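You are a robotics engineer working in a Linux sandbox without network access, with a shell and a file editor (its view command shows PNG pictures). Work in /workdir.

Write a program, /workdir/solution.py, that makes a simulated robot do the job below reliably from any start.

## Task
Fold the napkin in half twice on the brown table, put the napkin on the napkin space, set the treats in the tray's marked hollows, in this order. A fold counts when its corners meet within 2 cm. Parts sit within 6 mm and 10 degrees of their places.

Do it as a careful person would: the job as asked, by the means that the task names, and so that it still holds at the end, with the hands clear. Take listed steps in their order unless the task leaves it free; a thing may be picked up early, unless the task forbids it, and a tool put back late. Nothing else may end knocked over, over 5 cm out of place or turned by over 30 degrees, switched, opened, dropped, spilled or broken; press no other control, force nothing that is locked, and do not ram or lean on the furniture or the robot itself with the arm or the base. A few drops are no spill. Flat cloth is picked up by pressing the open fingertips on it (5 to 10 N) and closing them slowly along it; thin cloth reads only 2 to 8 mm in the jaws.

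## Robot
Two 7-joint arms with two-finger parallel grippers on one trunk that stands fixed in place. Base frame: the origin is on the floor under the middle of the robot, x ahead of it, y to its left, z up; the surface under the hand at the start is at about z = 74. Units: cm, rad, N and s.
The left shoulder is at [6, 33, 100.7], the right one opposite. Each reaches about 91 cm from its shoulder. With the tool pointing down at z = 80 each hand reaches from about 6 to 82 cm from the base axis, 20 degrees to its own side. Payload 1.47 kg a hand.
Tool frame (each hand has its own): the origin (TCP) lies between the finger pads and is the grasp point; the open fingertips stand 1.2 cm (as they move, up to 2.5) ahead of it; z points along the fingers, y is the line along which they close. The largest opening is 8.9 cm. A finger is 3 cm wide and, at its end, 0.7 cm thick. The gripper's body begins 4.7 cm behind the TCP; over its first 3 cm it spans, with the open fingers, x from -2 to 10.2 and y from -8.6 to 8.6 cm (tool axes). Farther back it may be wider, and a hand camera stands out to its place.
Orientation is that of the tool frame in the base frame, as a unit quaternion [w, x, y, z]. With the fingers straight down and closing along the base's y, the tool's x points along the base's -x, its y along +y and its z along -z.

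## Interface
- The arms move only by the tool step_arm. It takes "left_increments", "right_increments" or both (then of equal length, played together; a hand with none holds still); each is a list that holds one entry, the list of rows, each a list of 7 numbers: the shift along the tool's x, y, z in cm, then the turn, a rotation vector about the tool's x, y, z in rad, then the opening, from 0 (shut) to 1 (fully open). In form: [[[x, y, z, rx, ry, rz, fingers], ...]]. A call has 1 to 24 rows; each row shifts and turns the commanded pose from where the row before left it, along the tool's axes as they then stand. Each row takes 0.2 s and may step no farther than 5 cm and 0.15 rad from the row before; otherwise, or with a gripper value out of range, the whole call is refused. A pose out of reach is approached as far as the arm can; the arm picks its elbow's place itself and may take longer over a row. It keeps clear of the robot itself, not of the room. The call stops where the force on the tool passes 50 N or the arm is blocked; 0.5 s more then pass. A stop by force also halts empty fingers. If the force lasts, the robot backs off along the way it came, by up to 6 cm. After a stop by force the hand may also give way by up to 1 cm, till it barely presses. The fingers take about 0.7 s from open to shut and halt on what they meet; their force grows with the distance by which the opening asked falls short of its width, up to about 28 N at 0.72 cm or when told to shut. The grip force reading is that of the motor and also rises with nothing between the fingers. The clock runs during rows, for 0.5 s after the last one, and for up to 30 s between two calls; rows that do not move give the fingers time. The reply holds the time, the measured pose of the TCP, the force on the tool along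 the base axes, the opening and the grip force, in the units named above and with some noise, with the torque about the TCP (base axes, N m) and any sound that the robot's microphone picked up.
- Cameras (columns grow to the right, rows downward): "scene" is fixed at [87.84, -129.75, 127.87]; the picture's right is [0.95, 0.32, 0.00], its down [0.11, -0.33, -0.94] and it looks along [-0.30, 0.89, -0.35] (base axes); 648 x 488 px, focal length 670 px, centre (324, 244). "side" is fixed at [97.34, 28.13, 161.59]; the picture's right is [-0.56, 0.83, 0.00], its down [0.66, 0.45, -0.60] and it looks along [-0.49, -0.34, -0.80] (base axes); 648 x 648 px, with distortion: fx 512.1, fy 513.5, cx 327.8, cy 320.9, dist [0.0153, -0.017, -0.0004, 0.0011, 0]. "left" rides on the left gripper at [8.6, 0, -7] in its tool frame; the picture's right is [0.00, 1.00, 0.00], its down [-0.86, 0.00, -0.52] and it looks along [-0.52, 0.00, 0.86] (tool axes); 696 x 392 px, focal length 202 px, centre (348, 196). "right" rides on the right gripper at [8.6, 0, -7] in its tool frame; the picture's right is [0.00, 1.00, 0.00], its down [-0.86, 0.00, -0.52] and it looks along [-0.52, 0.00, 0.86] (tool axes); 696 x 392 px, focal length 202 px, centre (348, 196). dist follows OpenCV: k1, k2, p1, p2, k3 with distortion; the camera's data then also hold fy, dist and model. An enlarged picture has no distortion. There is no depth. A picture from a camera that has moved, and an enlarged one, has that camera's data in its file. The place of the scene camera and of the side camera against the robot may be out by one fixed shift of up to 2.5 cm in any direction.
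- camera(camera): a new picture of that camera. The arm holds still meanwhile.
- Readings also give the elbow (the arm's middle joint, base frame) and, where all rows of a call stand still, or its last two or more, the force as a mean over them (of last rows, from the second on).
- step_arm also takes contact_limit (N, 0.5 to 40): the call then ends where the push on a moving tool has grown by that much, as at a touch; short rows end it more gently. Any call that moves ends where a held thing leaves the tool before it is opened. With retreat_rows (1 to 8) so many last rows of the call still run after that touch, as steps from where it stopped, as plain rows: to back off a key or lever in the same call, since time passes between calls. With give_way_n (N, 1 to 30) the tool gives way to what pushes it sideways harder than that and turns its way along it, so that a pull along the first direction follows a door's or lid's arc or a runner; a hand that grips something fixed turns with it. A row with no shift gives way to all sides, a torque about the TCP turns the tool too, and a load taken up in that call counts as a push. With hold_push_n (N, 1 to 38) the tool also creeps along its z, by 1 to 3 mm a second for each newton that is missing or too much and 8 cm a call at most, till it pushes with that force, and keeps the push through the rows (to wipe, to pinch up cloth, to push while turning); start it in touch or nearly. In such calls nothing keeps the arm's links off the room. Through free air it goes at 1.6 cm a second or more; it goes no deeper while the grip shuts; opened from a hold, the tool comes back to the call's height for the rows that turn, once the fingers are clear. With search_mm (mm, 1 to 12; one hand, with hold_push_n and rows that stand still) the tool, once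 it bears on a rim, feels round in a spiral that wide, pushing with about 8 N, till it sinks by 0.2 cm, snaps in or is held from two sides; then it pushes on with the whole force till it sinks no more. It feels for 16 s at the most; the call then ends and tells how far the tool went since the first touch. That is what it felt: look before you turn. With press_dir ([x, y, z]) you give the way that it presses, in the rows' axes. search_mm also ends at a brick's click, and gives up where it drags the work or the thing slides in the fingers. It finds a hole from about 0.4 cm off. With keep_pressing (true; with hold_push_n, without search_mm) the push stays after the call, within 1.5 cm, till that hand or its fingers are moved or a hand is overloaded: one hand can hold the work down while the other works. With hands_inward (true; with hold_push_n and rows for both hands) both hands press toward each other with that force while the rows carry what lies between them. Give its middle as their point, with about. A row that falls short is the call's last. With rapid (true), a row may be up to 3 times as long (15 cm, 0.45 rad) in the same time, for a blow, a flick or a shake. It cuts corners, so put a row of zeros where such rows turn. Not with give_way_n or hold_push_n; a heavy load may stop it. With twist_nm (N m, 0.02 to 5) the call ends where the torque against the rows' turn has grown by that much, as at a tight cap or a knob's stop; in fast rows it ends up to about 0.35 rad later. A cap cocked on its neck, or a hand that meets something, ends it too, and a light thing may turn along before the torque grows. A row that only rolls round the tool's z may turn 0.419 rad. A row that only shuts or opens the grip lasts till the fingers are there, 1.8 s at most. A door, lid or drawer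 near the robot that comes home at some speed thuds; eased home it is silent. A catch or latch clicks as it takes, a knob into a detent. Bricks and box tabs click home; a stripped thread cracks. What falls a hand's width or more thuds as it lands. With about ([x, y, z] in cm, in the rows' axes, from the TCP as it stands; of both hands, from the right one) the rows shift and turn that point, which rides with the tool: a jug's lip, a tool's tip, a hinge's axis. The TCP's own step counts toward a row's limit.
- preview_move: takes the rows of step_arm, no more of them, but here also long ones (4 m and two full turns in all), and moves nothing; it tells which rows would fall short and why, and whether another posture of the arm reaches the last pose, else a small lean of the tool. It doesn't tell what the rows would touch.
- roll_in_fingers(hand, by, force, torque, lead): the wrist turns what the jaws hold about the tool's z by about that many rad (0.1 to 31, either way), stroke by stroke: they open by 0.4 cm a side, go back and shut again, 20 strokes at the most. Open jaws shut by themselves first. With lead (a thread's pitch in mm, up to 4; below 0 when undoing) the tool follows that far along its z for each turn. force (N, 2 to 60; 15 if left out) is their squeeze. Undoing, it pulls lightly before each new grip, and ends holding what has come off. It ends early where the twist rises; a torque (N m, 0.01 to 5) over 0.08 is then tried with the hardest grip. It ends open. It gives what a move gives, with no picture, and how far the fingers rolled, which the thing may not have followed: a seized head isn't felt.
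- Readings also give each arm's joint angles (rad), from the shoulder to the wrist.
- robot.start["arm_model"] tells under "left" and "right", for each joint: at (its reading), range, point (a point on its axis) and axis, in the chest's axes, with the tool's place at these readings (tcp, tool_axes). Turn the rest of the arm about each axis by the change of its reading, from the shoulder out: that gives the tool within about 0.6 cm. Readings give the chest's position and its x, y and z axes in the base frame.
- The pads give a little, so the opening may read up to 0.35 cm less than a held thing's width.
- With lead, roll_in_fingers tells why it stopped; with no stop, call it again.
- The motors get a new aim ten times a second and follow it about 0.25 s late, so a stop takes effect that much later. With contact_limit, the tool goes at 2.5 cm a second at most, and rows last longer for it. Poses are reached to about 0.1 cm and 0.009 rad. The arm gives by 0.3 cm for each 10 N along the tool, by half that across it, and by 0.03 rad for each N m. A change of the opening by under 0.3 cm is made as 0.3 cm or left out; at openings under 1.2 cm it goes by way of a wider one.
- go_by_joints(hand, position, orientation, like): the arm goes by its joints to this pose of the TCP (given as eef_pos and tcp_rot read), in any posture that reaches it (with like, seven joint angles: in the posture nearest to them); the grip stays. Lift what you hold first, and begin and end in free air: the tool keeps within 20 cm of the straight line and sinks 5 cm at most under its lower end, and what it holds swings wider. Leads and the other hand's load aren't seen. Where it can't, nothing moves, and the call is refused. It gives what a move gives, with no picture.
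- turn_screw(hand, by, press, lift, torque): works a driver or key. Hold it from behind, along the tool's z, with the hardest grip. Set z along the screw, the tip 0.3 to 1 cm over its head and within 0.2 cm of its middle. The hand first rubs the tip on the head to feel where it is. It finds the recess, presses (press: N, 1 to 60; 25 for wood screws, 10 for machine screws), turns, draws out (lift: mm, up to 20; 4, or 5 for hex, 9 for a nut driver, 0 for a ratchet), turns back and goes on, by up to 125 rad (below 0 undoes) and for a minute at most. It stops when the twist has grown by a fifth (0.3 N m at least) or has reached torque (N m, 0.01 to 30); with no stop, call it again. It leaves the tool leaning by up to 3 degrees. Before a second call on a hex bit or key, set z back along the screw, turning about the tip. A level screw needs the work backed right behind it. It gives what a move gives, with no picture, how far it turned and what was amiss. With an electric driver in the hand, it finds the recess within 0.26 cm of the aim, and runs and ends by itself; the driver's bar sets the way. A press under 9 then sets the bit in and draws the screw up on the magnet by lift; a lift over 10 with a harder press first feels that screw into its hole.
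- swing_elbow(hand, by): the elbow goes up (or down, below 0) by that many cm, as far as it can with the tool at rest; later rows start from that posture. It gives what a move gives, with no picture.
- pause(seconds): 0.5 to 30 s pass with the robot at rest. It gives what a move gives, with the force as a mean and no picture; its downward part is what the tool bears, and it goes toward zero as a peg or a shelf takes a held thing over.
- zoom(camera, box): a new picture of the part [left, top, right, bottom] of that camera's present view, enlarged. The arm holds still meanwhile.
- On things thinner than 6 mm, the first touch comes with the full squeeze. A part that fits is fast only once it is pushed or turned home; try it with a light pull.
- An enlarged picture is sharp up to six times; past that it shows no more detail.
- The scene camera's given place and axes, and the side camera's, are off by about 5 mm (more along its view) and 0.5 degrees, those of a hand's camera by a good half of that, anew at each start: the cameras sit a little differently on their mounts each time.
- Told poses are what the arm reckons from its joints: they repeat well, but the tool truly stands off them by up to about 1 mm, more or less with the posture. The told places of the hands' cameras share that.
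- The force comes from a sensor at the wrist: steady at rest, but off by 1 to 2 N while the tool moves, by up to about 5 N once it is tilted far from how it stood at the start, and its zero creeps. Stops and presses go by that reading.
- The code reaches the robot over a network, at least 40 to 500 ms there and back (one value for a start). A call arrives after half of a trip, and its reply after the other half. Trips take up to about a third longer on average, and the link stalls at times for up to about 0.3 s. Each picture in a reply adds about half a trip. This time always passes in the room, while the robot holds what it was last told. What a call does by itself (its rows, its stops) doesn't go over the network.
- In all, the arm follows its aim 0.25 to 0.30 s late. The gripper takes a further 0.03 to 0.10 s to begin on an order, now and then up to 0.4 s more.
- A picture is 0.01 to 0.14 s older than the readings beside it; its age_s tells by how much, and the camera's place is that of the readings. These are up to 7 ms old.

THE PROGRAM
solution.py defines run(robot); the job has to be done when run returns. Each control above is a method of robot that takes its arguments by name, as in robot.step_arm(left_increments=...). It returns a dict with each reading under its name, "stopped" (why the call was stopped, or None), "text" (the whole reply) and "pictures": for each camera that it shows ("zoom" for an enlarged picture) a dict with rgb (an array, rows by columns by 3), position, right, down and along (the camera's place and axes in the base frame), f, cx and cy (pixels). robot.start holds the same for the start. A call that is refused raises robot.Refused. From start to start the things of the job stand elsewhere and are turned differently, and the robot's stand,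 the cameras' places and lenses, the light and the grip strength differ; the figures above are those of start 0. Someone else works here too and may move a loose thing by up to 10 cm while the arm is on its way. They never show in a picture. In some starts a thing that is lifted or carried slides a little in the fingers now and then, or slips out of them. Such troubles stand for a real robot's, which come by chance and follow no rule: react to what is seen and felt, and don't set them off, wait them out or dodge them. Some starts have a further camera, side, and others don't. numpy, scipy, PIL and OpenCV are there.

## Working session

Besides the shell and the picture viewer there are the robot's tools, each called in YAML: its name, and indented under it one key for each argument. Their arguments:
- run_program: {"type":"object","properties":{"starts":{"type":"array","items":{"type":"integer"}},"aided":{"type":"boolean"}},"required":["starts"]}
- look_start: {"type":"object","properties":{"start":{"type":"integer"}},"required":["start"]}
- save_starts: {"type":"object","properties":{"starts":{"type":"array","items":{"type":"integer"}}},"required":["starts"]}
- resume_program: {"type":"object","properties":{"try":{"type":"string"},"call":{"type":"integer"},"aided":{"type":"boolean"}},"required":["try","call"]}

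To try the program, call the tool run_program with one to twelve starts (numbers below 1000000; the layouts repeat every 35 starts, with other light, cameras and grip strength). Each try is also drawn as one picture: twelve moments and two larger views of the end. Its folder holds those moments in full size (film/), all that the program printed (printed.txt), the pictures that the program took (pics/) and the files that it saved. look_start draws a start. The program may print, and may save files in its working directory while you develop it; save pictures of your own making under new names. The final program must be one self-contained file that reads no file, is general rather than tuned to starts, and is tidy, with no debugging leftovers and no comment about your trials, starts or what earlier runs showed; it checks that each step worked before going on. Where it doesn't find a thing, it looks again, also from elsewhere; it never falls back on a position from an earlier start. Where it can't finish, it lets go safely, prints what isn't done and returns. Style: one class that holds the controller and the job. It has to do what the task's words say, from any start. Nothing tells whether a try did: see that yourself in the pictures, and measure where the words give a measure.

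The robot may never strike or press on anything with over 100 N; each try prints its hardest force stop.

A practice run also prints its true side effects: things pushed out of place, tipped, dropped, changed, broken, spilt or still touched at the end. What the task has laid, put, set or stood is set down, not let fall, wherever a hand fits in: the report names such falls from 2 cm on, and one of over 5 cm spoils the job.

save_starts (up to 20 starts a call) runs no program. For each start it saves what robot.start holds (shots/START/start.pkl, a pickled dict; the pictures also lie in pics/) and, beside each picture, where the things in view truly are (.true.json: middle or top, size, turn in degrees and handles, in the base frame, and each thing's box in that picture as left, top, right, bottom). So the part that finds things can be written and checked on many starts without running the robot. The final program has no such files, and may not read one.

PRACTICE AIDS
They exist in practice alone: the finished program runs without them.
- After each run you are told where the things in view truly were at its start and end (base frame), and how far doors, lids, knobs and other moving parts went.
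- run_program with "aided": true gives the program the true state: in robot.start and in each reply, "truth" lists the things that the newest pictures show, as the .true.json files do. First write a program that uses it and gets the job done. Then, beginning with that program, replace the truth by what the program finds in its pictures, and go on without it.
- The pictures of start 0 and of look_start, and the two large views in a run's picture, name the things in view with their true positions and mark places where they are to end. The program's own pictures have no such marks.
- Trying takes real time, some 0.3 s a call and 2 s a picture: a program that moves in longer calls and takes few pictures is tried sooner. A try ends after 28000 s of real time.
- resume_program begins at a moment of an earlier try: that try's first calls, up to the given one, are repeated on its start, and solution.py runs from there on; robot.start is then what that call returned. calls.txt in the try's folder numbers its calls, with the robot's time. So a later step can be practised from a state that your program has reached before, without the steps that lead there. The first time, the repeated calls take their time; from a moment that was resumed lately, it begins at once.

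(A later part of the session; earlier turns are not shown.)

```bash
cd /workdir && cat src/h_treats.py src/i_job.py; cat exp/xy.py
```

```text
    # ------------------------------------------------------ finding a treat

    def refresh(self, names):
        """Look again where these treats stand, from further places while some are not seen; gives those."""
        known = [self.treats[name][0] for name in names if name in self.treats]
        unseen = {name for name in names if name not in self.treats or not self.on_tray(self.treats[name][0])}
        for spot in [np.mean(known, axis=0) if known else (68, -22), (70, -38), (68, -6)]:
            if unseen:
                unseen -= self.note_treats(self.look('right', at(spot, TABLE), 30, 46), spot)
        return unseen

    def hunt(self, name, spot):
        """Enter where a wide view of a spot shows the treat, on the table or astray on the tray."""
        view = self.look('right', at(spot, TABLE), 30, 48)
        self.find_tray(view, self.tray[0], 12)
        found = (self.find_treat(view, name, spot, 45, allowed=self.on_bare_table)
                 or self.find_treat(view, name, spot, 30, TRAY_TOP, self.on_tray))
        if found:
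            self.treats[name] = found
        return bool(found)

    def sight(self, name):
        """Enter a treat's exact place, as seen from straight above; False if it is not near where it was."""
        for _ in range(3):
            near = self.treats[name][0]
            floor = self.floor_under(name, near)
            views = (self.look('right', at(near, floor + TREATS[name].level), 14, 28, 0, slant) for slant in (0, -22))
            if not (found := next(filter(None, (self.find_treat(view, name, near, 13, floor) for view in views)), None)):
                break
            self.treats[name] = found
            if apart(found[0], near) < 2.5 and floor == self.floor_under(name, found[0]):
                return True
        return False

    def locate(self, name):
        """The middle of a treat, hunted for if it is not where it was last seen."""
        spots = [(70, -30), (66, 0), (62, -55), self.tray[0], (48, 25)]
        if name in self.treats:
            if self.sight(name):
                return self.treats[name][0]
            if name == 'milk':
                self.raise_bottle()
            spots.insert(0, self.treats[name][0])
        if not any(self.hunt(name, spot) and self.sight(name) for spot in spots):
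            raise Failed('I cannot find it')
        return self.treats[name][0]

    def floor_under(self, name, point):
        if not self.on_tray(point):
            return TABLE
        in_space = (point - self.tray[0]) @ heading(self.tray[1]) < 1.3
        return TRAY_FLOOR + 0.5 if in_space or apart(point, self.hollow(name, 0)) < 1.3 else TRAY_TOP

    def find_stem(self, name, unseen):
        """Which way a fruit's stem points; if it shows from no side, the direction given for that."""
        centre, evidence = self.treats[name][0], 0
        for swing, slant in (0, 0), (0, -35), (0, 35), (90, 0):
            view = self.look('right', centre, 5, 24, swing, slant)
            evidence = evidence + self.stem_evidence(view, name, centre)
            stem = DIRECTIONS[evidence.argmax()]
            self.note('stem', name, slant, evidence.max(), tilt(stem), bearing(stem))
            if tilt(stem) < ASKEW and evidence.max() > 0.1:
                break
        return stem if evidence.max() > 0.1 else unseen

    def sits(self, view, name):
        """Whether a picture of the tray shows the treat in its hollow."""
        hollow = self.hollow(name, TRAY_FLOOR + TREATS[name].level)
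        found = self.find_treat(view, name, hollow, 3, TRAY_FLOOR)
        self.note('sits', name, found and (found[0] - hollow, wrap(found[1] - self.tray[1] - 90, 180)))
        return bool(found) and apart(found[0], hollow) < (0.38 if name == 'carrot' else 0.48)

    def inspect(self, names):
        """Look which of these treats sit in their hollows; a doubtful one is looked at from elsewhere too."""
        view = self.view_tray(10, 36)
        self.seated |= set(names)
        for name in [name for name in names if not self.sits(view, name)]:
            for swing, slant in (30, 0), (0, -22):
                view = self.look('right', self.hollow(name, TRAY_FLOOR + TREATS[name].level), 20, 34, swing, slant)
                self.find_tray(view, self.tray[0], 12)
                if self.sits(view, name):
                    break
            else:
                self.seated.remove(name)

    # ----------------------------------------------------- handling a treat

    def best_hold(self, hand, name, centre, floor, axis, leans, rolls=(0,)):
        """The (merit, side, lean, roll) that is within reach and keeps the hand farthest from the other treats."""
        out, obstacles = self.outward(hand, centre), self.obstacles(name)
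        swings = [wrap(axis + k - out) for k in (0, 180)] if name in LONG else range(-120, 121, 10)
        options = []
        for swing, lean, roll in itertools.product(swings, leans, rolls):
            position, axes = holding(name, centre, floor, out + swing, lean, roll)
            strain = max(self.strain(hand, position + z * UP, axes) for z in (0, 8)) + max(abs(swing) - 155, 0)
            room = clearance(position, axes, TREATS[name].width + 2, obstacles)
            merit = min(room, 2.5) - 3 * strain - abs(swing) / 200 - abs(lean - 14) / 30 - abs(roll) / 20
            options.append((merit, out + swing, lean, roll))
        return max(options)

    def plan_pick(self, hand, name):
        centre, angle = self.treats[name]
        leans = range(2, 33 if apart(centre, self.shoulder(hand)) < EASY_REACH else 57, 6)
        rolls = range(-24, 25, 8) if name in LONG else (0,)
        return self.best_hold(hand, name, centre, self.floor_under(name, centre), angle, leans, rolls)

    def holds(self, hand, name):
        treat = TREATS[name]
        return treat.squeeze + 0.12 < self.width(hand) < treat.width + 0.6 and self.now[hand + '_finger_force'] > 1.5

    def grip(self, hand, name, position, axes):
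        """Lower the open hand round a treat and shut it; if that fails, lift it clear again."""
        treat = TREATS[name]
        self.move(hand, position, step=0.5, contact_limit=8)
        if self.is_at(hand, position, axes):
            self.set_opening(hand, [*np.arange(treat.squeeze, treat.width + 1.15, 0.4)[::-1], treat.squeeze])
            if self.holds(hand, name):
                return True
        self.let_go(hand, treat.width + 2.2)
        return False

    def let_go(self, hand, opening):
        position, axes = self.pose(hand)
        self.set_opening(hand, [*np.linspace(self.width(hand), opening, 5)[1:], opening])
        self.follow([{hand: (position + z * UP, axes, None)} for z in (1, 3, 11)], step=3)

    def pick(self, hand, name, wary):
        """Take a treat, if wary only after a last look that it is still there; True if it is held."""
        treat, (centre, angle) = TREATS[name], self.treats[name]
        position, axes = holding(name, centre, self.floor_under(name, centre), *self.plan_pick(hand, name)[1:])
        if not self.travel(hand, position + (treat.height - treat.grip + 3) * UP, axes, treat.width + 2.2):
            return False
        view = self.shoot(hand, centre, 8)
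        fits = [self.snap(view, treat.outline, feature, centre, angle, treat.bulge) for feature in treat.features]
        self.note('again', name, [(share, again - centre) for share, again, _ in fits])
        if wary and not any(share > 0.5 and apart(again, centre) < 0.7 for share, again, _ in fits):
            return False
        return self.grip(hand, name, position, axes)

    def lowest_route(self, hand, name, start, end):
        """Path for a held treat that bends round the others, and the level to keep its underside at."""
        others, share = self.obstacles(name), np.linspace(0, 1, 13)[:, None]
        lowest = TRAY_TOP + 1.5 if len(self.treats) >= len(WANTED) else TABLE + 6
        routes = []
        for bend in 0, -4, 4, -8, 8, -12, 12:
            path = start + share * (end - start) + bend * np.sin(np.pi * share) * heading(bearing(end - start) + 90)
            gaps = np.linalg.norm(others[:, None, :2] - path[None, 2:-2, :2], axis=2).min(1)
            level = max(lowest, others[gaps < (8.5 if name in LONG else 6.5), 2].max(initial=0) + 1.2,
                        others[gaps < 12, 2].max(initial=0) - 4)
            far = max(apart(point, self.shoulder(hand)) - apart(start, self.shoulder(hand)) for point in path)
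            if bend == 0 or (far < 2 and path[:, 0].min() > end[0] - 2):
                routes.append((level + 0.1 * abs(bend), level, path))
        return min(routes, key=lambda route: route[0])[1:]

    def carry(self, hand, name, target, floor):
        """Carry the held treat low, to above the pose in which it would stand on the floor."""
        start, axes = self.pose(hand)
        level, path = self.lowest_route(hand, name, start, target[0])
        height = level + target[0][2] - floor
        swings = [wrap(bearing(a[:, 0]) - self.outward(hand, p)) for p, a in ((start, axes), target)]
        route = [(start + 0.7 * UP, axes), (at(start, height), axes)] if start[2] < height - 0.7 else []
        for share, point in zip(np.linspace(0, 1, 13)[2::2], path[2::2]):
            side = self.outward(hand, point) + np.interp(share, (0, 1), swings)
            route.append((at(point, height), leaning(side + 180, lean_of(axes)) @ pointing_down(side)))
        self.follow([{hand: (*pose, None)} for pose in route], step=1.2 if name == 'milk' else 2.5)

    def put_down(self, hand, name, position, axes):
        """Set the held treat down with the hand in this pose."""
        self.carry(hand, name, (position, axes), self.floor_under(name, position))
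        self.move(hand, position - 0.3 * UP, axes, step=0.3, contact_limit=4)
        self.let_go(hand, TREATS[name].width + 1.8)

    def free_shift(self, hand, name, position, axes):
        """The shift that takes a treat, held in this pose, to a free place on the table near the right arm."""
        treat, centre, things = TREATS[name], self.treats[name][0], self.things(name)
        needed, down = 3 + np.abs(treat.outline[:, :2]).max(), (TABLE - self.floor_under(name, centre)) * UP

        def cost(shift):
            room = min(apart(thing, centre + shift) for thing in things) * self.on_bare_table(centre + shift)
            crowding = max(0, needed - room, 1.5 - clearance(position + shift, axes, treat.width + 2, things),
                           *(self.bounds[0] - (centre + shift)[:2]), *((centre + shift)[:2] - self.bounds[1]))
            far = max(apart(centre + shift, self.shoulder('right')), 58) + np.linalg.norm(shift) / 3
            return far + 5 * (crowding + self.strain(hand, position + shift, axes))

        return min((length * heading(way) + down for length in (1, 5, 9, 13, 18) for way in range(0, 360, 15)), key=cost)

    def fetch(self, name, wary, turned=0.):
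        """Bring a treat nearer and turn it by so many degrees, with the hand that reaches it best."""
        centre, angle = self.treats[name]
        hand = min(HANDS, key=lambda one: apart(centre, self.shoulder(one)))
        if hand == 'left':
            self.park('right')
        if self.pick(hand, name, wary):
            (position, axes), spin = self.pose(hand), turn(UP, turned)
            position, axes = centre + spin @ (position - centre), spin @ axes
            shift = self.free_shift(hand, name, position, axes)
            self.note('fetch', hand, centre, shift, lean_of(axes), turned)
            self.put_down(hand, name, position + shift, axes)
            self.treats[name] = centre + shift, angle + turned
        if hand == 'left':
            self.park('left')

    def plan_pitch(self, name, stem):
        """(tilt that is left, first pose, last pose) of the best way to pitch a treat's stem or neck upward."""
        centre, wide = self.treats[name][0], TREATS[name].width + 2.2
        centre = at(centre, self.floor_under(name, centre) + TREATS[name].width / 2)
        things = self.obstacles(name) if self.on_tray(centre) else self.things(name)
        out = self.outward('right', centre)
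        swings = wrap(bearing(stem) - out + np.array([0, 180])) if name == FALLEN else np.arange(-120, 121, 10)

        def poses(side, height):
            for lean in range(-40, 66, 5):
                axes = leaning(side + 180, lean) @ pointing_down(side)
                position = centre + height * UP - 1.3 * axes[:, 2]
                lowest = position[2] + min((axes @ corner)[2] for corner in ((10.5, 0, -4.7), (-4.5, 0, -7.7)))
                if (lowest > TABLE + 2 and not self.strain('right', position + 5 * UP, axes)
                        and clearance(position, axes, wide, things) > 0.7):
                    yield position, axes

        options = [(tilt(last[1] @ first[1].T @ stem), first, last) for side in out + swings[np.abs(swings) < 150]
                   for first, last in itertools.product(poses(side, 0), poses(side, 2.95 if name == FALLEN else 0))]
        return min(options, key=lambda one: one[0] + sum(tilt(-axes[:, 2]) for _, axes in one[1:]) / 20, default=(180,))

    def turn_upright(self, name, stem):
        """Take a treat that lies askew, pitch it up and set it down; it is first moved if the arm lacks room for that."""
        (centre, angle), wide = self.treats[name], TREATS[name].width + 2.2
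        left, *poses = self.plan_pitch(name, stem)
        self.note('upright', left, [(bearing(axes[:, 0]), lean_of(axes)) for _, axes in poses])
        if name == FALLEN and left > 3:
            self.fetch(name, True, wrap(self.outward('right', centre) + 90 - angle, 180))
        elif left > max(tilt(stem) - 35, 15) and not self.on_tray(centre):
            self.fetch(name, True)
        elif poses and self.travel('right', poses[0][0] + 5 * UP, poses[0][1], wide) and self.grip('right', name, *poses[0]):
            rise = 2.5 if name == FALLEN else 1.2
            self.follow([{'right': (position + rise * UP, axes, None)} for position, axes in poses], step=0.5)
            self.move('right', poses[1][0] - 0.9 * UP, poses[1][1], step=0.15, contact_limit=3)
            self.let_go('right', wide)

    def raise_bottle(self):
        """Stand the milk up again if it has fallen over."""
        self.treats[FALLEN] = self.treats.pop('milk')
        for attempt in range(6):
            if not (self.sight(FALLEN) or not attempt and self.hunt(FALLEN, self.treats[FALLEN][0]) and self.sight(FALLEN)):
                break
            self.turn_upright(FALLEN, heading(self.treats[FALLEN][1]))
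        self.treats['milk'] = at(self.treats.pop(FALLEN)[0], TABLE + TREATS['milk'].level), 0.

    def seat(self, name):
        """Carry the held treat to its hollow and set it down there; False if it is lost on the way."""
        origin = self.pose('right')
        floor, lean = TRAY_TOP if name == 'carrot' else TRAY_FLOOR, lean_of(origin[1])
        for _ in range(5):
            hollow = self.hollow(name, 0)
            side = self.best_hold('right', name, hollow, floor, self.tray[1] + 90, (lean,))[1]
            self.carry('right', name, holding(name, hollow, floor, side, lean), floor)
            for rise in 0, 7, 14:
                if rise:
                    self.rise(['right'], 7)
                if not self.holds('right', name):
                    self.treats[name] = at(self.pose('right')[0], TABLE + TREATS[name].level), 0.
                    return False
                if self.find_tray(self.shoot('right', at(hollow, TRAY_TOP), 18 + rise), self.tray[0], 12):
                    break
            if apart(hollow, self.hollow(name, 0)) < 1:
                break
        if name == 'carrot':
            side += wrap(self.tray[1] + 90 - side, 180)
        position, axes = holding(name, self.hollow(name, 0), floor, side, lean)
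        self.follow([{'right': (at(position, z), axes, None)} for z in (self.pose('right')[0][2], position[2] + 2.4)], step=2)
        self.move('right', position - 0.3 * UP, axes, step=0.15, contact_limit=4)
        high = self.pose('right')[0][2] - position[2]
        self.note('down', name, high, self.width('right'))
        if high > 1.6 and not self.now['stopped'] and self.holds('right', name):
            self.put_down('right', name, *origin)
            return False
        if 0.75 < high < 1.6 and name in ('pie', 'milk') and self.holds('right', name):
            still = [[[0, 0, 0, 0, 0, 0, self.opening['right'] / FULL_OPENING]] * 3]
            self.call('step_arm', right_increments=still, hold_push_n=5, search_mm=5, press_dir=(-axes[2]).tolist())
            self.note('search', self.pose('right')[0] - position)
        self.treats[name] = self.hollow(name, TRAY_FLOOR + TREATS[name].level), self.tray[1] + 90
        self.let_go('right', TREATS[name].width + 1.8)
        return True

    def set_treat(self, name, attempt):
        """One try at a treat: it is fetched if it lies far off, turned up if askew, and else taken to its hollow."""
        wary, mind_stem = attempt % 3 < 2, name in STEMS and attempt < 8
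        if apart(self.locate(name), self.shoulder('right')) > EASY_REACH:
            self.fetch(name, wary)
        elif mind_stem and tilt(stem := self.find_stem(name, heading(0) if attempt else UP)) > ASKEW:
            self.turn_upright(name, stem)
        elif self.pick('right', name, wary) and self.seat(name):
            self.inspect([name, *self.seated])
            if mind_stem and name in self.seated and tilt(self.find_stem(name, UP)) > ASKEW:
                self.seated.remove(name)

    def set_treats(self):
        tries = dict.fromkeys(WANTED, 0)
        while waiting := [name for name in WANTED if name not in self.seated and tries[name] < 11]:
            unseen = self.refresh(waiting)
            ease = {name: 1.5 if name in unseen else min(self.plan_pick('right', name)[0], 0.8) for name in waiting}
            name = max(waiting, key=lambda one: ease[one] - tries[one] / 2)
            try:
                self.set_treat(name, tries[name])
            except Failed as trouble:
                print(f'The {name}: {trouble}.')
                tries[name] += 3
            tries[name] += 1
        if missing := [name for name in WANTED if name not in self.seated]:
            raise Failed(f"I cannot seat the {', the '.join(missing)}")

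    # ------------------------------------------------------------------- job

    def withdraw(self, hand):
        """Set down whatever a hand still holds, and take it clear of the table."""
        if 0.05 < self.width(hand) and self.opening[hand] < self.width(hand) and self.now[hand + '_finger_force'] > 1.5:
            self.move(hand, at(self.pose(hand)[0], TABLE + 3), step=0.5, contact_limit=5)
            self.set_opening(hand, np.linspace(self.width(hand), min(self.width(hand) + 3, FULL_OPENING), 5))
        self.park(hand)

    def work(self):
        steps = {'look round': self.survey,
                 'fold the napkin in half': lambda: self.fold(FIRST_FOLD),
                 'fold it in half again': lambda: self.fold(SECOND_FOLD),
                 'put it on the napkin space': self.move_napkin,
                 'set the treats in their hollows': self.set_treats}
        for number, step in enumerate(steps.values()):
            try:
                step()
            except (Failed, self.robot.Refused) as trouble:
                print(f"{trouble}. Not done: {'; '.join(list(steps)[number:])}.")
                break
        else:
            print('The napkin lies folded on its space and all treats sit in their hollows.')
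        for hand in HANDS:
            self.withdraw(hand)

    def note(self, *a):
        pass


def run(robot):
    TreatTrayJob(robot).work()
class Dev(Dev):
    mode='X'; push=4
    def lead(s,hold,steps): TreatTrayJob.lead(s,hold,steps)
    def park(s,h):
        if s.napkin[2]==SQUARE: TreatTrayJob.park(s,h)
    def lane(s):
        d=270+wrap(s.tray[1]-270,180); return at(s.tray[0]-(20.65+21)*heading(d),TABLE),d
    def plan_fold(s,fold,middle,toward):
        if fold.size==STRIP and s.mode=='Y':
            p,d=s.lane(); return p+fold.behind*heading(d),d,26
        return super().plan_fold(fold,middle,toward)
    def shuffle(s):
        m,a,_=s.napkin; p,d=s.lane(); z=(tip_ahead(8)+.5)*UP
        s.travel('right',m+z+5*UP,pointing_down(a),8); s.move('right',m+z,step=1.5)
        s.follow([{'right':(m+z+k*(p-m),pointing_down(a+k*(d-a)),None)} for k in np.r_[0,0,0,0,np.linspace(0,1,20)]],step=1.2,hold_push_n=s.push)
        s.note('w',s.now['right_ft_force'],s.pose('right')[0]-p-z)
        s.rise(['right'],7); s.napkin=p,d,SQUARE; s.offs('slid',p+4.8*heading(d),d); s.see_napkin()
    def move_napkin(s):
        C=CARRYING; m,a,_=s.napkin; s.offs('free',m+4.8*heading(a),a)
        if s.mode=='X': s.shuffle()
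        middle,a=s.napkin[:2]; middle=placed((0,SCOOP_ASIDE),middle,a); tip=placed((4.8,0),middle,a)
        if not s.scoop(C,middle,a,3.2): raise Failed('no scoop')
        d=s.lane()[1]; space=at(placed(NAPKIN_SPACE,*s.tray),TABLE); end=placed((4.8,SCOOP_ASIDE-.8),space,d); L=apart(tip,end)
        steps=[(end+(tip-end)*x/L+np.interp(x,(0,2,9,L-9,L-3),(2.3,2.6,3.5,3.5,1.5))*UP,d+(a-d)*x/L,np.interp(x,(5,13),(28,40))) for x in np.linspace(L-.3,0,16)]
        s.lay(C,[steps+[(end+2*UP,d,28)]])
        s.napkin=at(space,TRAY_FLOOR+.2),d,SQUARE; s.offs('tray',end,d); s.see_napkin()
        s.note('w',((np.array(s.T['napkin']['centre'])-space)@np.c_[heading(d),heading(d+90)]).round(1),s.T['napkin']['top_z'])
@guarded
def run(j):
    j.mode,j.push=[('X',2.5),('X',5),('Y',0)][j.start_no//35%3]; j.note('VAR',j.mode,j.push); j.setup()
    j.fold(FIRST_FOLD); j.fold(SECOND_FOLD._replace(offsets={'left':(-.3,.3),'right':(-.3,-.6)})); j.move_napkin()
```

```bash
cd /workdir && cat src/c_camera.py src/d_napkin_vision.py src/e_thing_vision.py src/f_survey.py
```

```text
    # ------------------------------------------------------------- cameras

    def projection(self, picture, mount=None):
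        """3 x 4 camera matrix of a hand's picture, with the camera's mounting error taken out."""
        mount = self.mount[picture['hand']] if mount is None else mount
        told = np.array([picture['right'], picture['down'], picture['along']])
        axes = Rotation.from_rotvec(mount[3:]).as_matrix() @ told
        lens = np.array([[picture['f'], 0, picture['cx'] - 0.5], [0, picture['f'], picture['cy'] - 0.5], [0, 0, 1]])
        return lens @ np.c_[axes, -axes @ (picture['position'] + told.T @ mount[:3])]

    def pixels(self, picture, points, mount=None):
        matrix = self.projection(picture, mount)
        seen = np.asarray(points) @ matrix[:, :3].T + matrix[:, 3]
        return seen[..., :2] / seen[..., 2:]

    def on_plane(self, picture, pixels, z):
        matrix = self.projection(picture)
        inverse = np.linalg.inv(matrix[:, :3])
        eye = -inverse @ matrix[:, 3]
        pixels = np.asarray(pixels, float)
        rays = np.concatenate([pixels, np.ones_like(pixels[..., :1])], axis=-1) @ inverse.T
        return eye + rays * (z - eye[2]) / rays[..., 2:]

    def shoot(self, hand, target, radius):
        """Enlarged picture of a ball of this radius round the target, from where the hand is."""
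        position, axes = self.pose(hand)
        corners = target + radius * np.array([heading(a) for a in range(0, 360, 30)])
        x, y, z = ((corners - position) @ axes - CAMERA_IN_TOOL).T
        depth = np.maximum(0.856 * z - 0.517 * x, 1)
        lens = self.robot.start['pictures'][hand]
        size = np.array(lens['rgb'].shape[1::-1])
        seen = lens['f'] * np.c_[y, -0.856 * x - 0.517 * z] / depth[:, None] + [lens['cx'], lens['cy']]
        low, high = np.clip(seen.min(0), 0, size), np.clip(seen.max(0), 0, size)
        extent = size * np.clip(np.max((high - low) / size), 1 / 6, 1)
        low = np.clip((low + high - extent) / 2, 0, size - extent)
        reply = self.call('zoom', camera=hand, box=np.r_[low, low + extent].round().astype(int).tolist())
        return dict(reply['pictures']['zoom'], hand=hand)

    def viewpoint(self, hand, target, distance, swing=0., slant=0.):
        """Pose from which the camera sees the target; swing turns the hand, slant leans it aside and out of glare."""
        out = self.outward(hand, target)
        overhead = leaning(out + 90, slant) @ leaning(out + swing + 180, 14) @ pointing_down(out + swing)
        for lean in range(0, 50, 4):
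            axes = leaning(out + 180, lean) @ overhead
            position = target - axes @ (distance * CLEAR_RAY + CAMERA_IN_TOOL)
            if self.spare_reach(hand, position, axes) > 2:
                break
        return position, axes

    def look(self, hand, target, radius, distance, swing=0., slant=0.):
        self.travel(hand, *self.viewpoint(hand, target, distance, swing, slant))
        return self.shoot(hand, target, radius)

    def sample(self, picture, points, blur=0.):
        """Colours at a 2-D array of places, smoothed over about blur cm; NaN outside the picture."""
        image = picture['rgb'].astype(np.float32)
        sigma = blur * picture['f'] / np.linalg.norm(points.reshape(-1, 3).mean(0) - picture['position'])
        if sigma > 0.3:
            image = cv2.GaussianBlur(image, (0, 0), sigma)
        return cv2.remap(image, self.pixels(picture, points).astype(np.float32), None, cv2.INTER_LINEAR,
                         borderValue=(np.nan,) * 3)

    def top_view(self, picture, centre, angle, half, scale):
        """The picture laid flat on the centre's level: rows run along the bearing, columns to its left."""
        along, across = (np.arange(-round(h * scale), round(h * scale) + 1) / scale for h in half)
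        places = centre + along[:, None, None] * heading(angle) + across[None, :, None] * heading(angle + 90)
        return self.sample(picture, places, 0.4 / scale), places

    # ------------------------------------------------------ seeing the napkin

    def find_napkin(self, picture, size, near, radius, angles):
        """Middle and bearing of the napkin's top layer of this size, on the level of near, or None."""
        along, across = (np.arange(-side / 2 - 1, side / 2 + 1.1, 0.4) for side in size)
        template = plaid(along - (NAPKIN - size[0]) / 2, across + (NAPKIN - size[1]) / 2)
        template[np.abs(along) > size[0] / 2] = template[:, np.abs(across) > size[1] / 2] = 0.2
        fits = []
        for angle in angles:
            view, places = self.top_view(picture, near, angle, np.divide(size, 2) + 1 + radius, 2.5)
            score, index = best_match(redness(view), template)
            fits.append((score, place_of(places, index), angle))
        score, middle, angle = max(fits, key=lambda fit: fit[0])
        self.note('napkin', size, score, middle, angle)
        return (middle, angle) if score > 0.5 else None

    def stray_cloth(self, picture, middle, angle, size):
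        """Area of the red cloth that shows more than a fold's tolerance outside the top layer."""
        view, places = self.top_view(picture, middle, angle, np.divide(size, 2) + 3, 5)
        red, beyond = redness(view), outside(places, middle, angle, size)
        limit = (np.nanpercentile(red[beyond < 0], 75) + np.nanmedian(red[beyond > 2])) / 2
        return np.sum(red[beyond > 2] > limit) / 25

    def crossing(self, picture, near, angle, slack=1.3):
        """The crossing of two bands that lies near a place, on that place's level, or None."""
        steps = np.arange(-2, 2.01, 0.1)
        view, places = self.top_view(picture, near, angle, (2 + slack,) * 2, 10)
        score, index = best_match(redness(view), plaid(steps, steps))
        found = place_of(places, index)
        whole = not np.isnan(view[tuple(slice(max(0, round(i) - 18), round(i) + 19) for i in index)]).any()
        return found if score > 0.7 and whole and np.abs(index / 10 - 2 - slack).max() < slack - 0.05 else None

    def calibrate(self, hand, pictures, middle, angle):
        """Find how a hand's camera truly sits on its mount, from several views of the plaid."""
        grid = np.array([middle + PITCH * (i * heading(angle) + k * heading(angle + 90))
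                         for i in range(-2, 3) for k in range(-2, 3)])
        sightings = []
        for picture in pictures:
            found = [self.crossing(picture, place, angle) for place in grid]
            seen = [n for n, place in enumerate(found) if place is not None]
            if len(seen) >= 6:
                sightings.append((picture, seen, self.pixels(picture, [found[n] for n in seen])))

        def residuals(values):
            mount, offsets = values[:6] * MOUNT_ERROR, values[6:].reshape(-1, 3)
            parts = [values[:6], (offsets / [20, 20, 0.05]).ravel()]
            for picture, seen, pixels in sightings:
                weight = np.linalg.norm(picture['position'] - middle) / picture['f'] / 0.03
                parts.append((self.pixels(picture, (grid + offsets)[seen], mount) - pixels).ravel() * weight)
            return np.concatenate(parts)

        fit = optimize.least_squares(residuals, np.zeros(6 + grid.size), method='lm')
        fit = optimize.least_squares(residuals, fit.x, loss='soft_l1', x_scale='jac', max_nfev=30)
        if len(sightings) < 3 or np.median(np.abs(fit.fun)) > 2 or np.abs(fit.x[:6]).max() > 5:
            return False
        self.mount[hand] = fit.x[:6] * MOUNT_ERROR
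        return True

    # -------------------------------------------- seeing the tray and treats

    def candidates(self, picture, outline, feature, near, radius, angles):
        """Likely (score, centre, bearing) of an outline within a radius of a place, the best first."""
        scale = 3
        reach = int(np.ceil(np.linalg.norm(outline[:, :2], axis=1).max() * scale)) + 1
        view, places = self.top_view(picture, near, 0, (radius + reach / scale,) * 2, scale)
        slope = np.stack([ndimage.gaussian_filter(feature(view), 0.9, order=o, truncate=3) for o in ((1, 0), (0, 1))], -1)
        slope = np.nan_to_num(slope / np.sqrt((slope ** 2).sum(-1, keepdims=True) + (0.15 / scale) ** 2))
        scores = []
        for angle in angles:
            kernel = np.zeros((2 * reach + 1, 2 * reach + 1, 2), np.float32)
            cells = np.round(placed(outline, 0, angle)[:, :2] * scale).astype(int) + reach
            np.add.at(kernel, tuple(cells.T), placed(outline[:, 2:], 0, angle)[:, :2] / len(outline))
            scores.append(cv2.matchTemplate(slope.astype(np.float32), kernel, cv2.TM_CCORR))
        best, turned = np.max(scores, axis=0), np.argmax(scores, axis=0)
        peaks = np.argwhere((best == ndimage.maximum_filter(best, 2 * scale + 1)) & (best > 0.25))
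        found = [(best[r, c], places[r + reach, c + reach], angles[turned[r, c]]) for r, c in peaks]
        return sorted(found, key=lambda one: -one[0])[:40]

    def snap(self, picture, outline, feature, centre, angle, bulge=0.):
        """Fit an outline to the edges near it; gives the share of it that is seen, the centre and the bearing."""
        leverage = outline[:, 0] * outline[:, 3] - outline[:, 1] * outline[:, 2]
        sight = centre - picture['position']
        for span in (0.7, 0.4, 0.3):
            offsets = np.arange(-span, span + 0.01, 0.025)
            normals = placed(outline[:, 2:], 0, angle)
            swell = bulge * (np.hypot(1, normals @ sight / sight[2]) - 1)
            lines = placed(outline, centre, angle)[:, None] + (offsets - swell[:, None])[..., None] * normals[:, None]
            rise = np.gradient(feature(self.sample(picture, lines, 0.06)), 0.025, axis=1)
            in_view = max(np.isfinite(rise).all(1).sum(), 0.6 * len(outline))
            rise = ndimage.gaussian_filter1d(np.nan_to_num(rise), 2, axis=1)
            gaps, strength = offsets[rise.argmax(1)], np.clip(rise.max(1) / 0.6, 0, 1) ** 2
            effect = np.c_[normals[:, :2], leverage, np.ones(len(outline))]
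            change, weight = np.zeros(4), strength
            for tolerance in (0.4, 0.2, 0.1, 0.07, 0.07):
                change = np.linalg.solve(effect.T * weight @ effect + 0.05 * np.eye(4), effect.T * weight @ gaps)
                weight = strength / (1 + ((gaps - effect @ change) / tolerance) ** 2)
            centre, angle = centre + at(change, 0), angle + np.degrees(change[2])
        seen = (np.abs(gaps - effect @ change) < 0.15) & (strength > 0.15)
        return seen.sum() / in_view * (-0.2 - 0.12 * (bulge > 0) < change[3] < 0.22), centre, angle

    def find_tray(self, picture, near, radius):
        """Enter the tray's place if the picture shows it; the treats that sit in it go along."""
        outline = np.concatenate([TRAY_FRAME] + [HOLLOWS[name] for name in HOLLOWS if name not in self.seated])
        angles = self.tray[1] + np.arange(-36, 37, 2.) if self.tray else np.arange(0, 360, 2.)
        found = self.candidates(picture, outline, brightness, at(near, TRAY_TOP), radius, angles)
        fits = [self.snap(picture, outline, brightness, centre, angle + flip)
                for _, centre, angle in found[:3] for flip in ((0,) if self.tray else (0, 180))]
        share, *tray = max(fits, key=lambda fit: fit[0], default=(0,))
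        self.note('tray', share, self.tray and tray and (tray[0] - self.tray[0], tray[1] - self.tray[1]))
        if share > 0.5:
            self.tray = tuple(tray)
            for name in self.seated:
                self.treats[name] = self.hollow(name, TRAY_FLOOR + TREATS[name].level), self.tray[1] + 90
        return share > 0.5

    def looks_like(self, picture, name, centre, angle):
        """Whether the colours within a found outline are those of the treat."""
        treat = TREATS[name]
        if name == 'pie':
            star, filling = ([centre + r * heading(angle + a + 72 * n) for n in range(5)] for r, a in ((0.8, 0), (1.6, 36)))
            light, dark = np.median(self.sample(picture, np.array([star, filling]))[..., 1], axis=1)
            return dark < 0.62 * light
        if name == FALLEN:
            cap, body = redness(self.sample(picture, placed([[(x, y) for y in (-1, 0, 1)] for x in (4.85, 0)], centre, angle)))
            return np.median(cap) > 0.3 and np.median(body) < 0.12
        red, green, _ = self.sample(picture, placed(np.multiply.outer((1.2, 1.45), treat.outline[:, :2]), centre, angle)).T
        if np.mean(green > 1.1 * red) > 0.08 and name in ('apple', 'milk'):  # a square of the plaid
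            return False
        if name == 'milk':
            red, green, blue = self.sample(picture, placed(ring(2.2)[None], centre - 5.2 * UP, 0))[0].T
            if np.mean((blue > 0.55 * red) & (green > 0.7 * red) & (green > 70)) < 0.4:
                return False
        inside = placed(np.multiply.outer((0.35, 0.55, 0.75), treat.outline[:, :2]), centre, angle)
        red, green, blue = self.sample(picture, inside).T
        if name == 'orange' and np.nanpercentile(red, 10) < 0.55 * np.nanpercentile(red, 85):
            return False
        tint, glare = (green - blue) / np.maximum(red - blue, 1), red > 225
        coloured = np.where(glare, red > 1.3 * blue, (red > 1.6 * blue) & (red > 1.33 * green))
        return np.mean(coloured & (treat.tint[0] < tint) & (tint < treat.tint[1] * np.where(glare, 1.2, 1))) > 0.55

    def find_treat(self, picture, name, near, radius, floor=TABLE, allowed=lambda place: True):
        """(centre, bearing) of a treat that stands on the given floor near a place, or None."""
        treat, fits = TREATS[name], []
        near = at(near, floor + treat.level)
        for feature in treat.features:
            found = self.candidates(picture, treat.outline, feature, near, radius, treat.turns)
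            for score, centre, angle in [one for one in found if one[0] > treat.least and allowed(one[1])][:6]:
                if self.looks_like(picture, name, centre, angle):
                    share, centre, angle = self.snap(picture, treat.outline, feature, centre, angle, treat.bulge)
                    if share > 0.65 and (radius < 5 or score + share > treat.least + 0.9):
                        fits.append((score + share, centre, angle))
        return max(fits, key=lambda fit: fit[0])[1:] if fits else None

    def stem_evidence(self, picture, name, centre):
        """For each of DIRECTIONS, how much the picture speaks for or against the fruit's stem lying that way."""
        treat = TREATS[name]
        centre = max((self.snap(picture, treat.outline, feature, centre, 0, treat.bulge) for feature in treat.features),
                     key=lambda fit: fit[0])[1]
        sight = picture['position'] - centre
        scale = picture['f'] / np.linalg.norm(sight)
        red = np.log(ndimage.gaussian_filter(picture['rgb'][..., 0] + 20., 0.04 * scale))
        dark = ndimage.maximum_filter(ndimage.black_tophat(red, int(0.8 * scale)), int(0.3 * scale) | 1)
        dark = ndimage.gaussian_filter(np.minimum(dark, 0.4), 0.12 * scale)
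        seen = self.sample(dict(picture, rgb=dark), (centre + STEMS[name] * DIRECTIONS)[None])[0]
        facing = np.clip(3 * DIRECTIONS @ sight / np.linalg.norm(sight), 0, 1)
        return facing * np.nan_to_num(seen - 0.15)

    def on_tray(self, point):
        return outside(point, *self.tray, TRAY_SIZE) < 0

    def on_bare_table(self, point):
        return not self.on_tray(point) and outside(point, *self.napkin) > 1

    def note_treats(self, picture, near):
        """Enter the treats that a wide view shows on the bare table; gives their names."""
        found = {name: self.find_treat(picture, name, near, 45, allowed=self.on_bare_table)
                 for name in WANTED if name not in self.seated}
        found = {name: place for name, place in found.items() if place}
        self.treats.update(found)
        return set(found)

    # ---------------------------------------------------------- looking round

    def survey(self):
        """Find the napkin, the tray and the treats, and calibrate both hand cameras on the napkin."""
        self.park('right')
        for x, y in (52, 22), (45, 40), (62, 5), (45, -5):
            left_view = self.look('left', np.array([x, y, TABLE]), 30, 56)
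            napkin = self.find_napkin(left_view, OPEN, np.array([x, y, TABLE]), 28, range(135, 225, 2))
            if napkin:
                break
        else:
            raise Failed('I cannot find the napkin')
        for hand in HANDS:
            if hand == 'right':
                self.park('left')
            for attempt in range(3):
                middle, angle = napkin
                sideways = heading(self.outward(hand, middle) + 90)
                views = []
                for shift, distance, swing in (-7, 42, -90), (0, 30, 0), (7, 42, 90), (-8, 48, 20):
                    self.travel(hand, *self.viewpoint(hand, middle + shift * sideways, distance + 2 * attempt, swing))
                    views.append(self.shoot(hand, middle, 19))
                if self.calibrate(hand, views, middle, angle):
                    break
                view = self.look(hand, middle, 30, 50)
                napkin = self.find_napkin(view, OPEN, middle, 15, range(135, 225, 2)) or napkin
        for x, y in (52, -25), (45, -45), (45, -5), (65, -25):
            right_view = self.look('right', np.array([x, y, TABLE]), 30, 56)
            if self.find_tray(right_view, (x, y), 32):
                break
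        else:
            raise Failed('I cannot find the tray')
        self.napkin = *napkin, OPEN
        self.note_treats(right_view, (x + 10, y))
        self.refresh(WANTED)
        things = np.r_[placed(rectangle(*OPEN), *napkin), self.things()]
        self.bounds = things[:, :2].min(0), things[:, :2].max(0)

    def view_tray(self, along=0., distance=44):
        """Look at the tray afresh, aiming this far along it from its middle; gives the picture."""
        for farther, swing in (0, 0), (10, 40), (14, -40):
            target = placed((along, 0), *self.tray)
            view = self.look('right', target, 0.6 * (distance + farther), distance + farther, swing)
            if self.find_tray(view, self.tray[0], 12 + farther):
                return view
        raise Failed('I cannot find the tray any more')

    def hollow(self, name, z):
        return at(placed(TREATS[name].hollow, *self.tray), z)

    def obstacles(self, but=None):
        return np.concatenate([np.zeros((0, 3))] + [surface(name, *place) for name, place in self.treats.items()
                                                    if name != but])

    def things(self, but=None):
        return np.r_[self.obstacles(but), placed(rectangle(*TRAY_SIZE)[::3], *self.tray)]
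```

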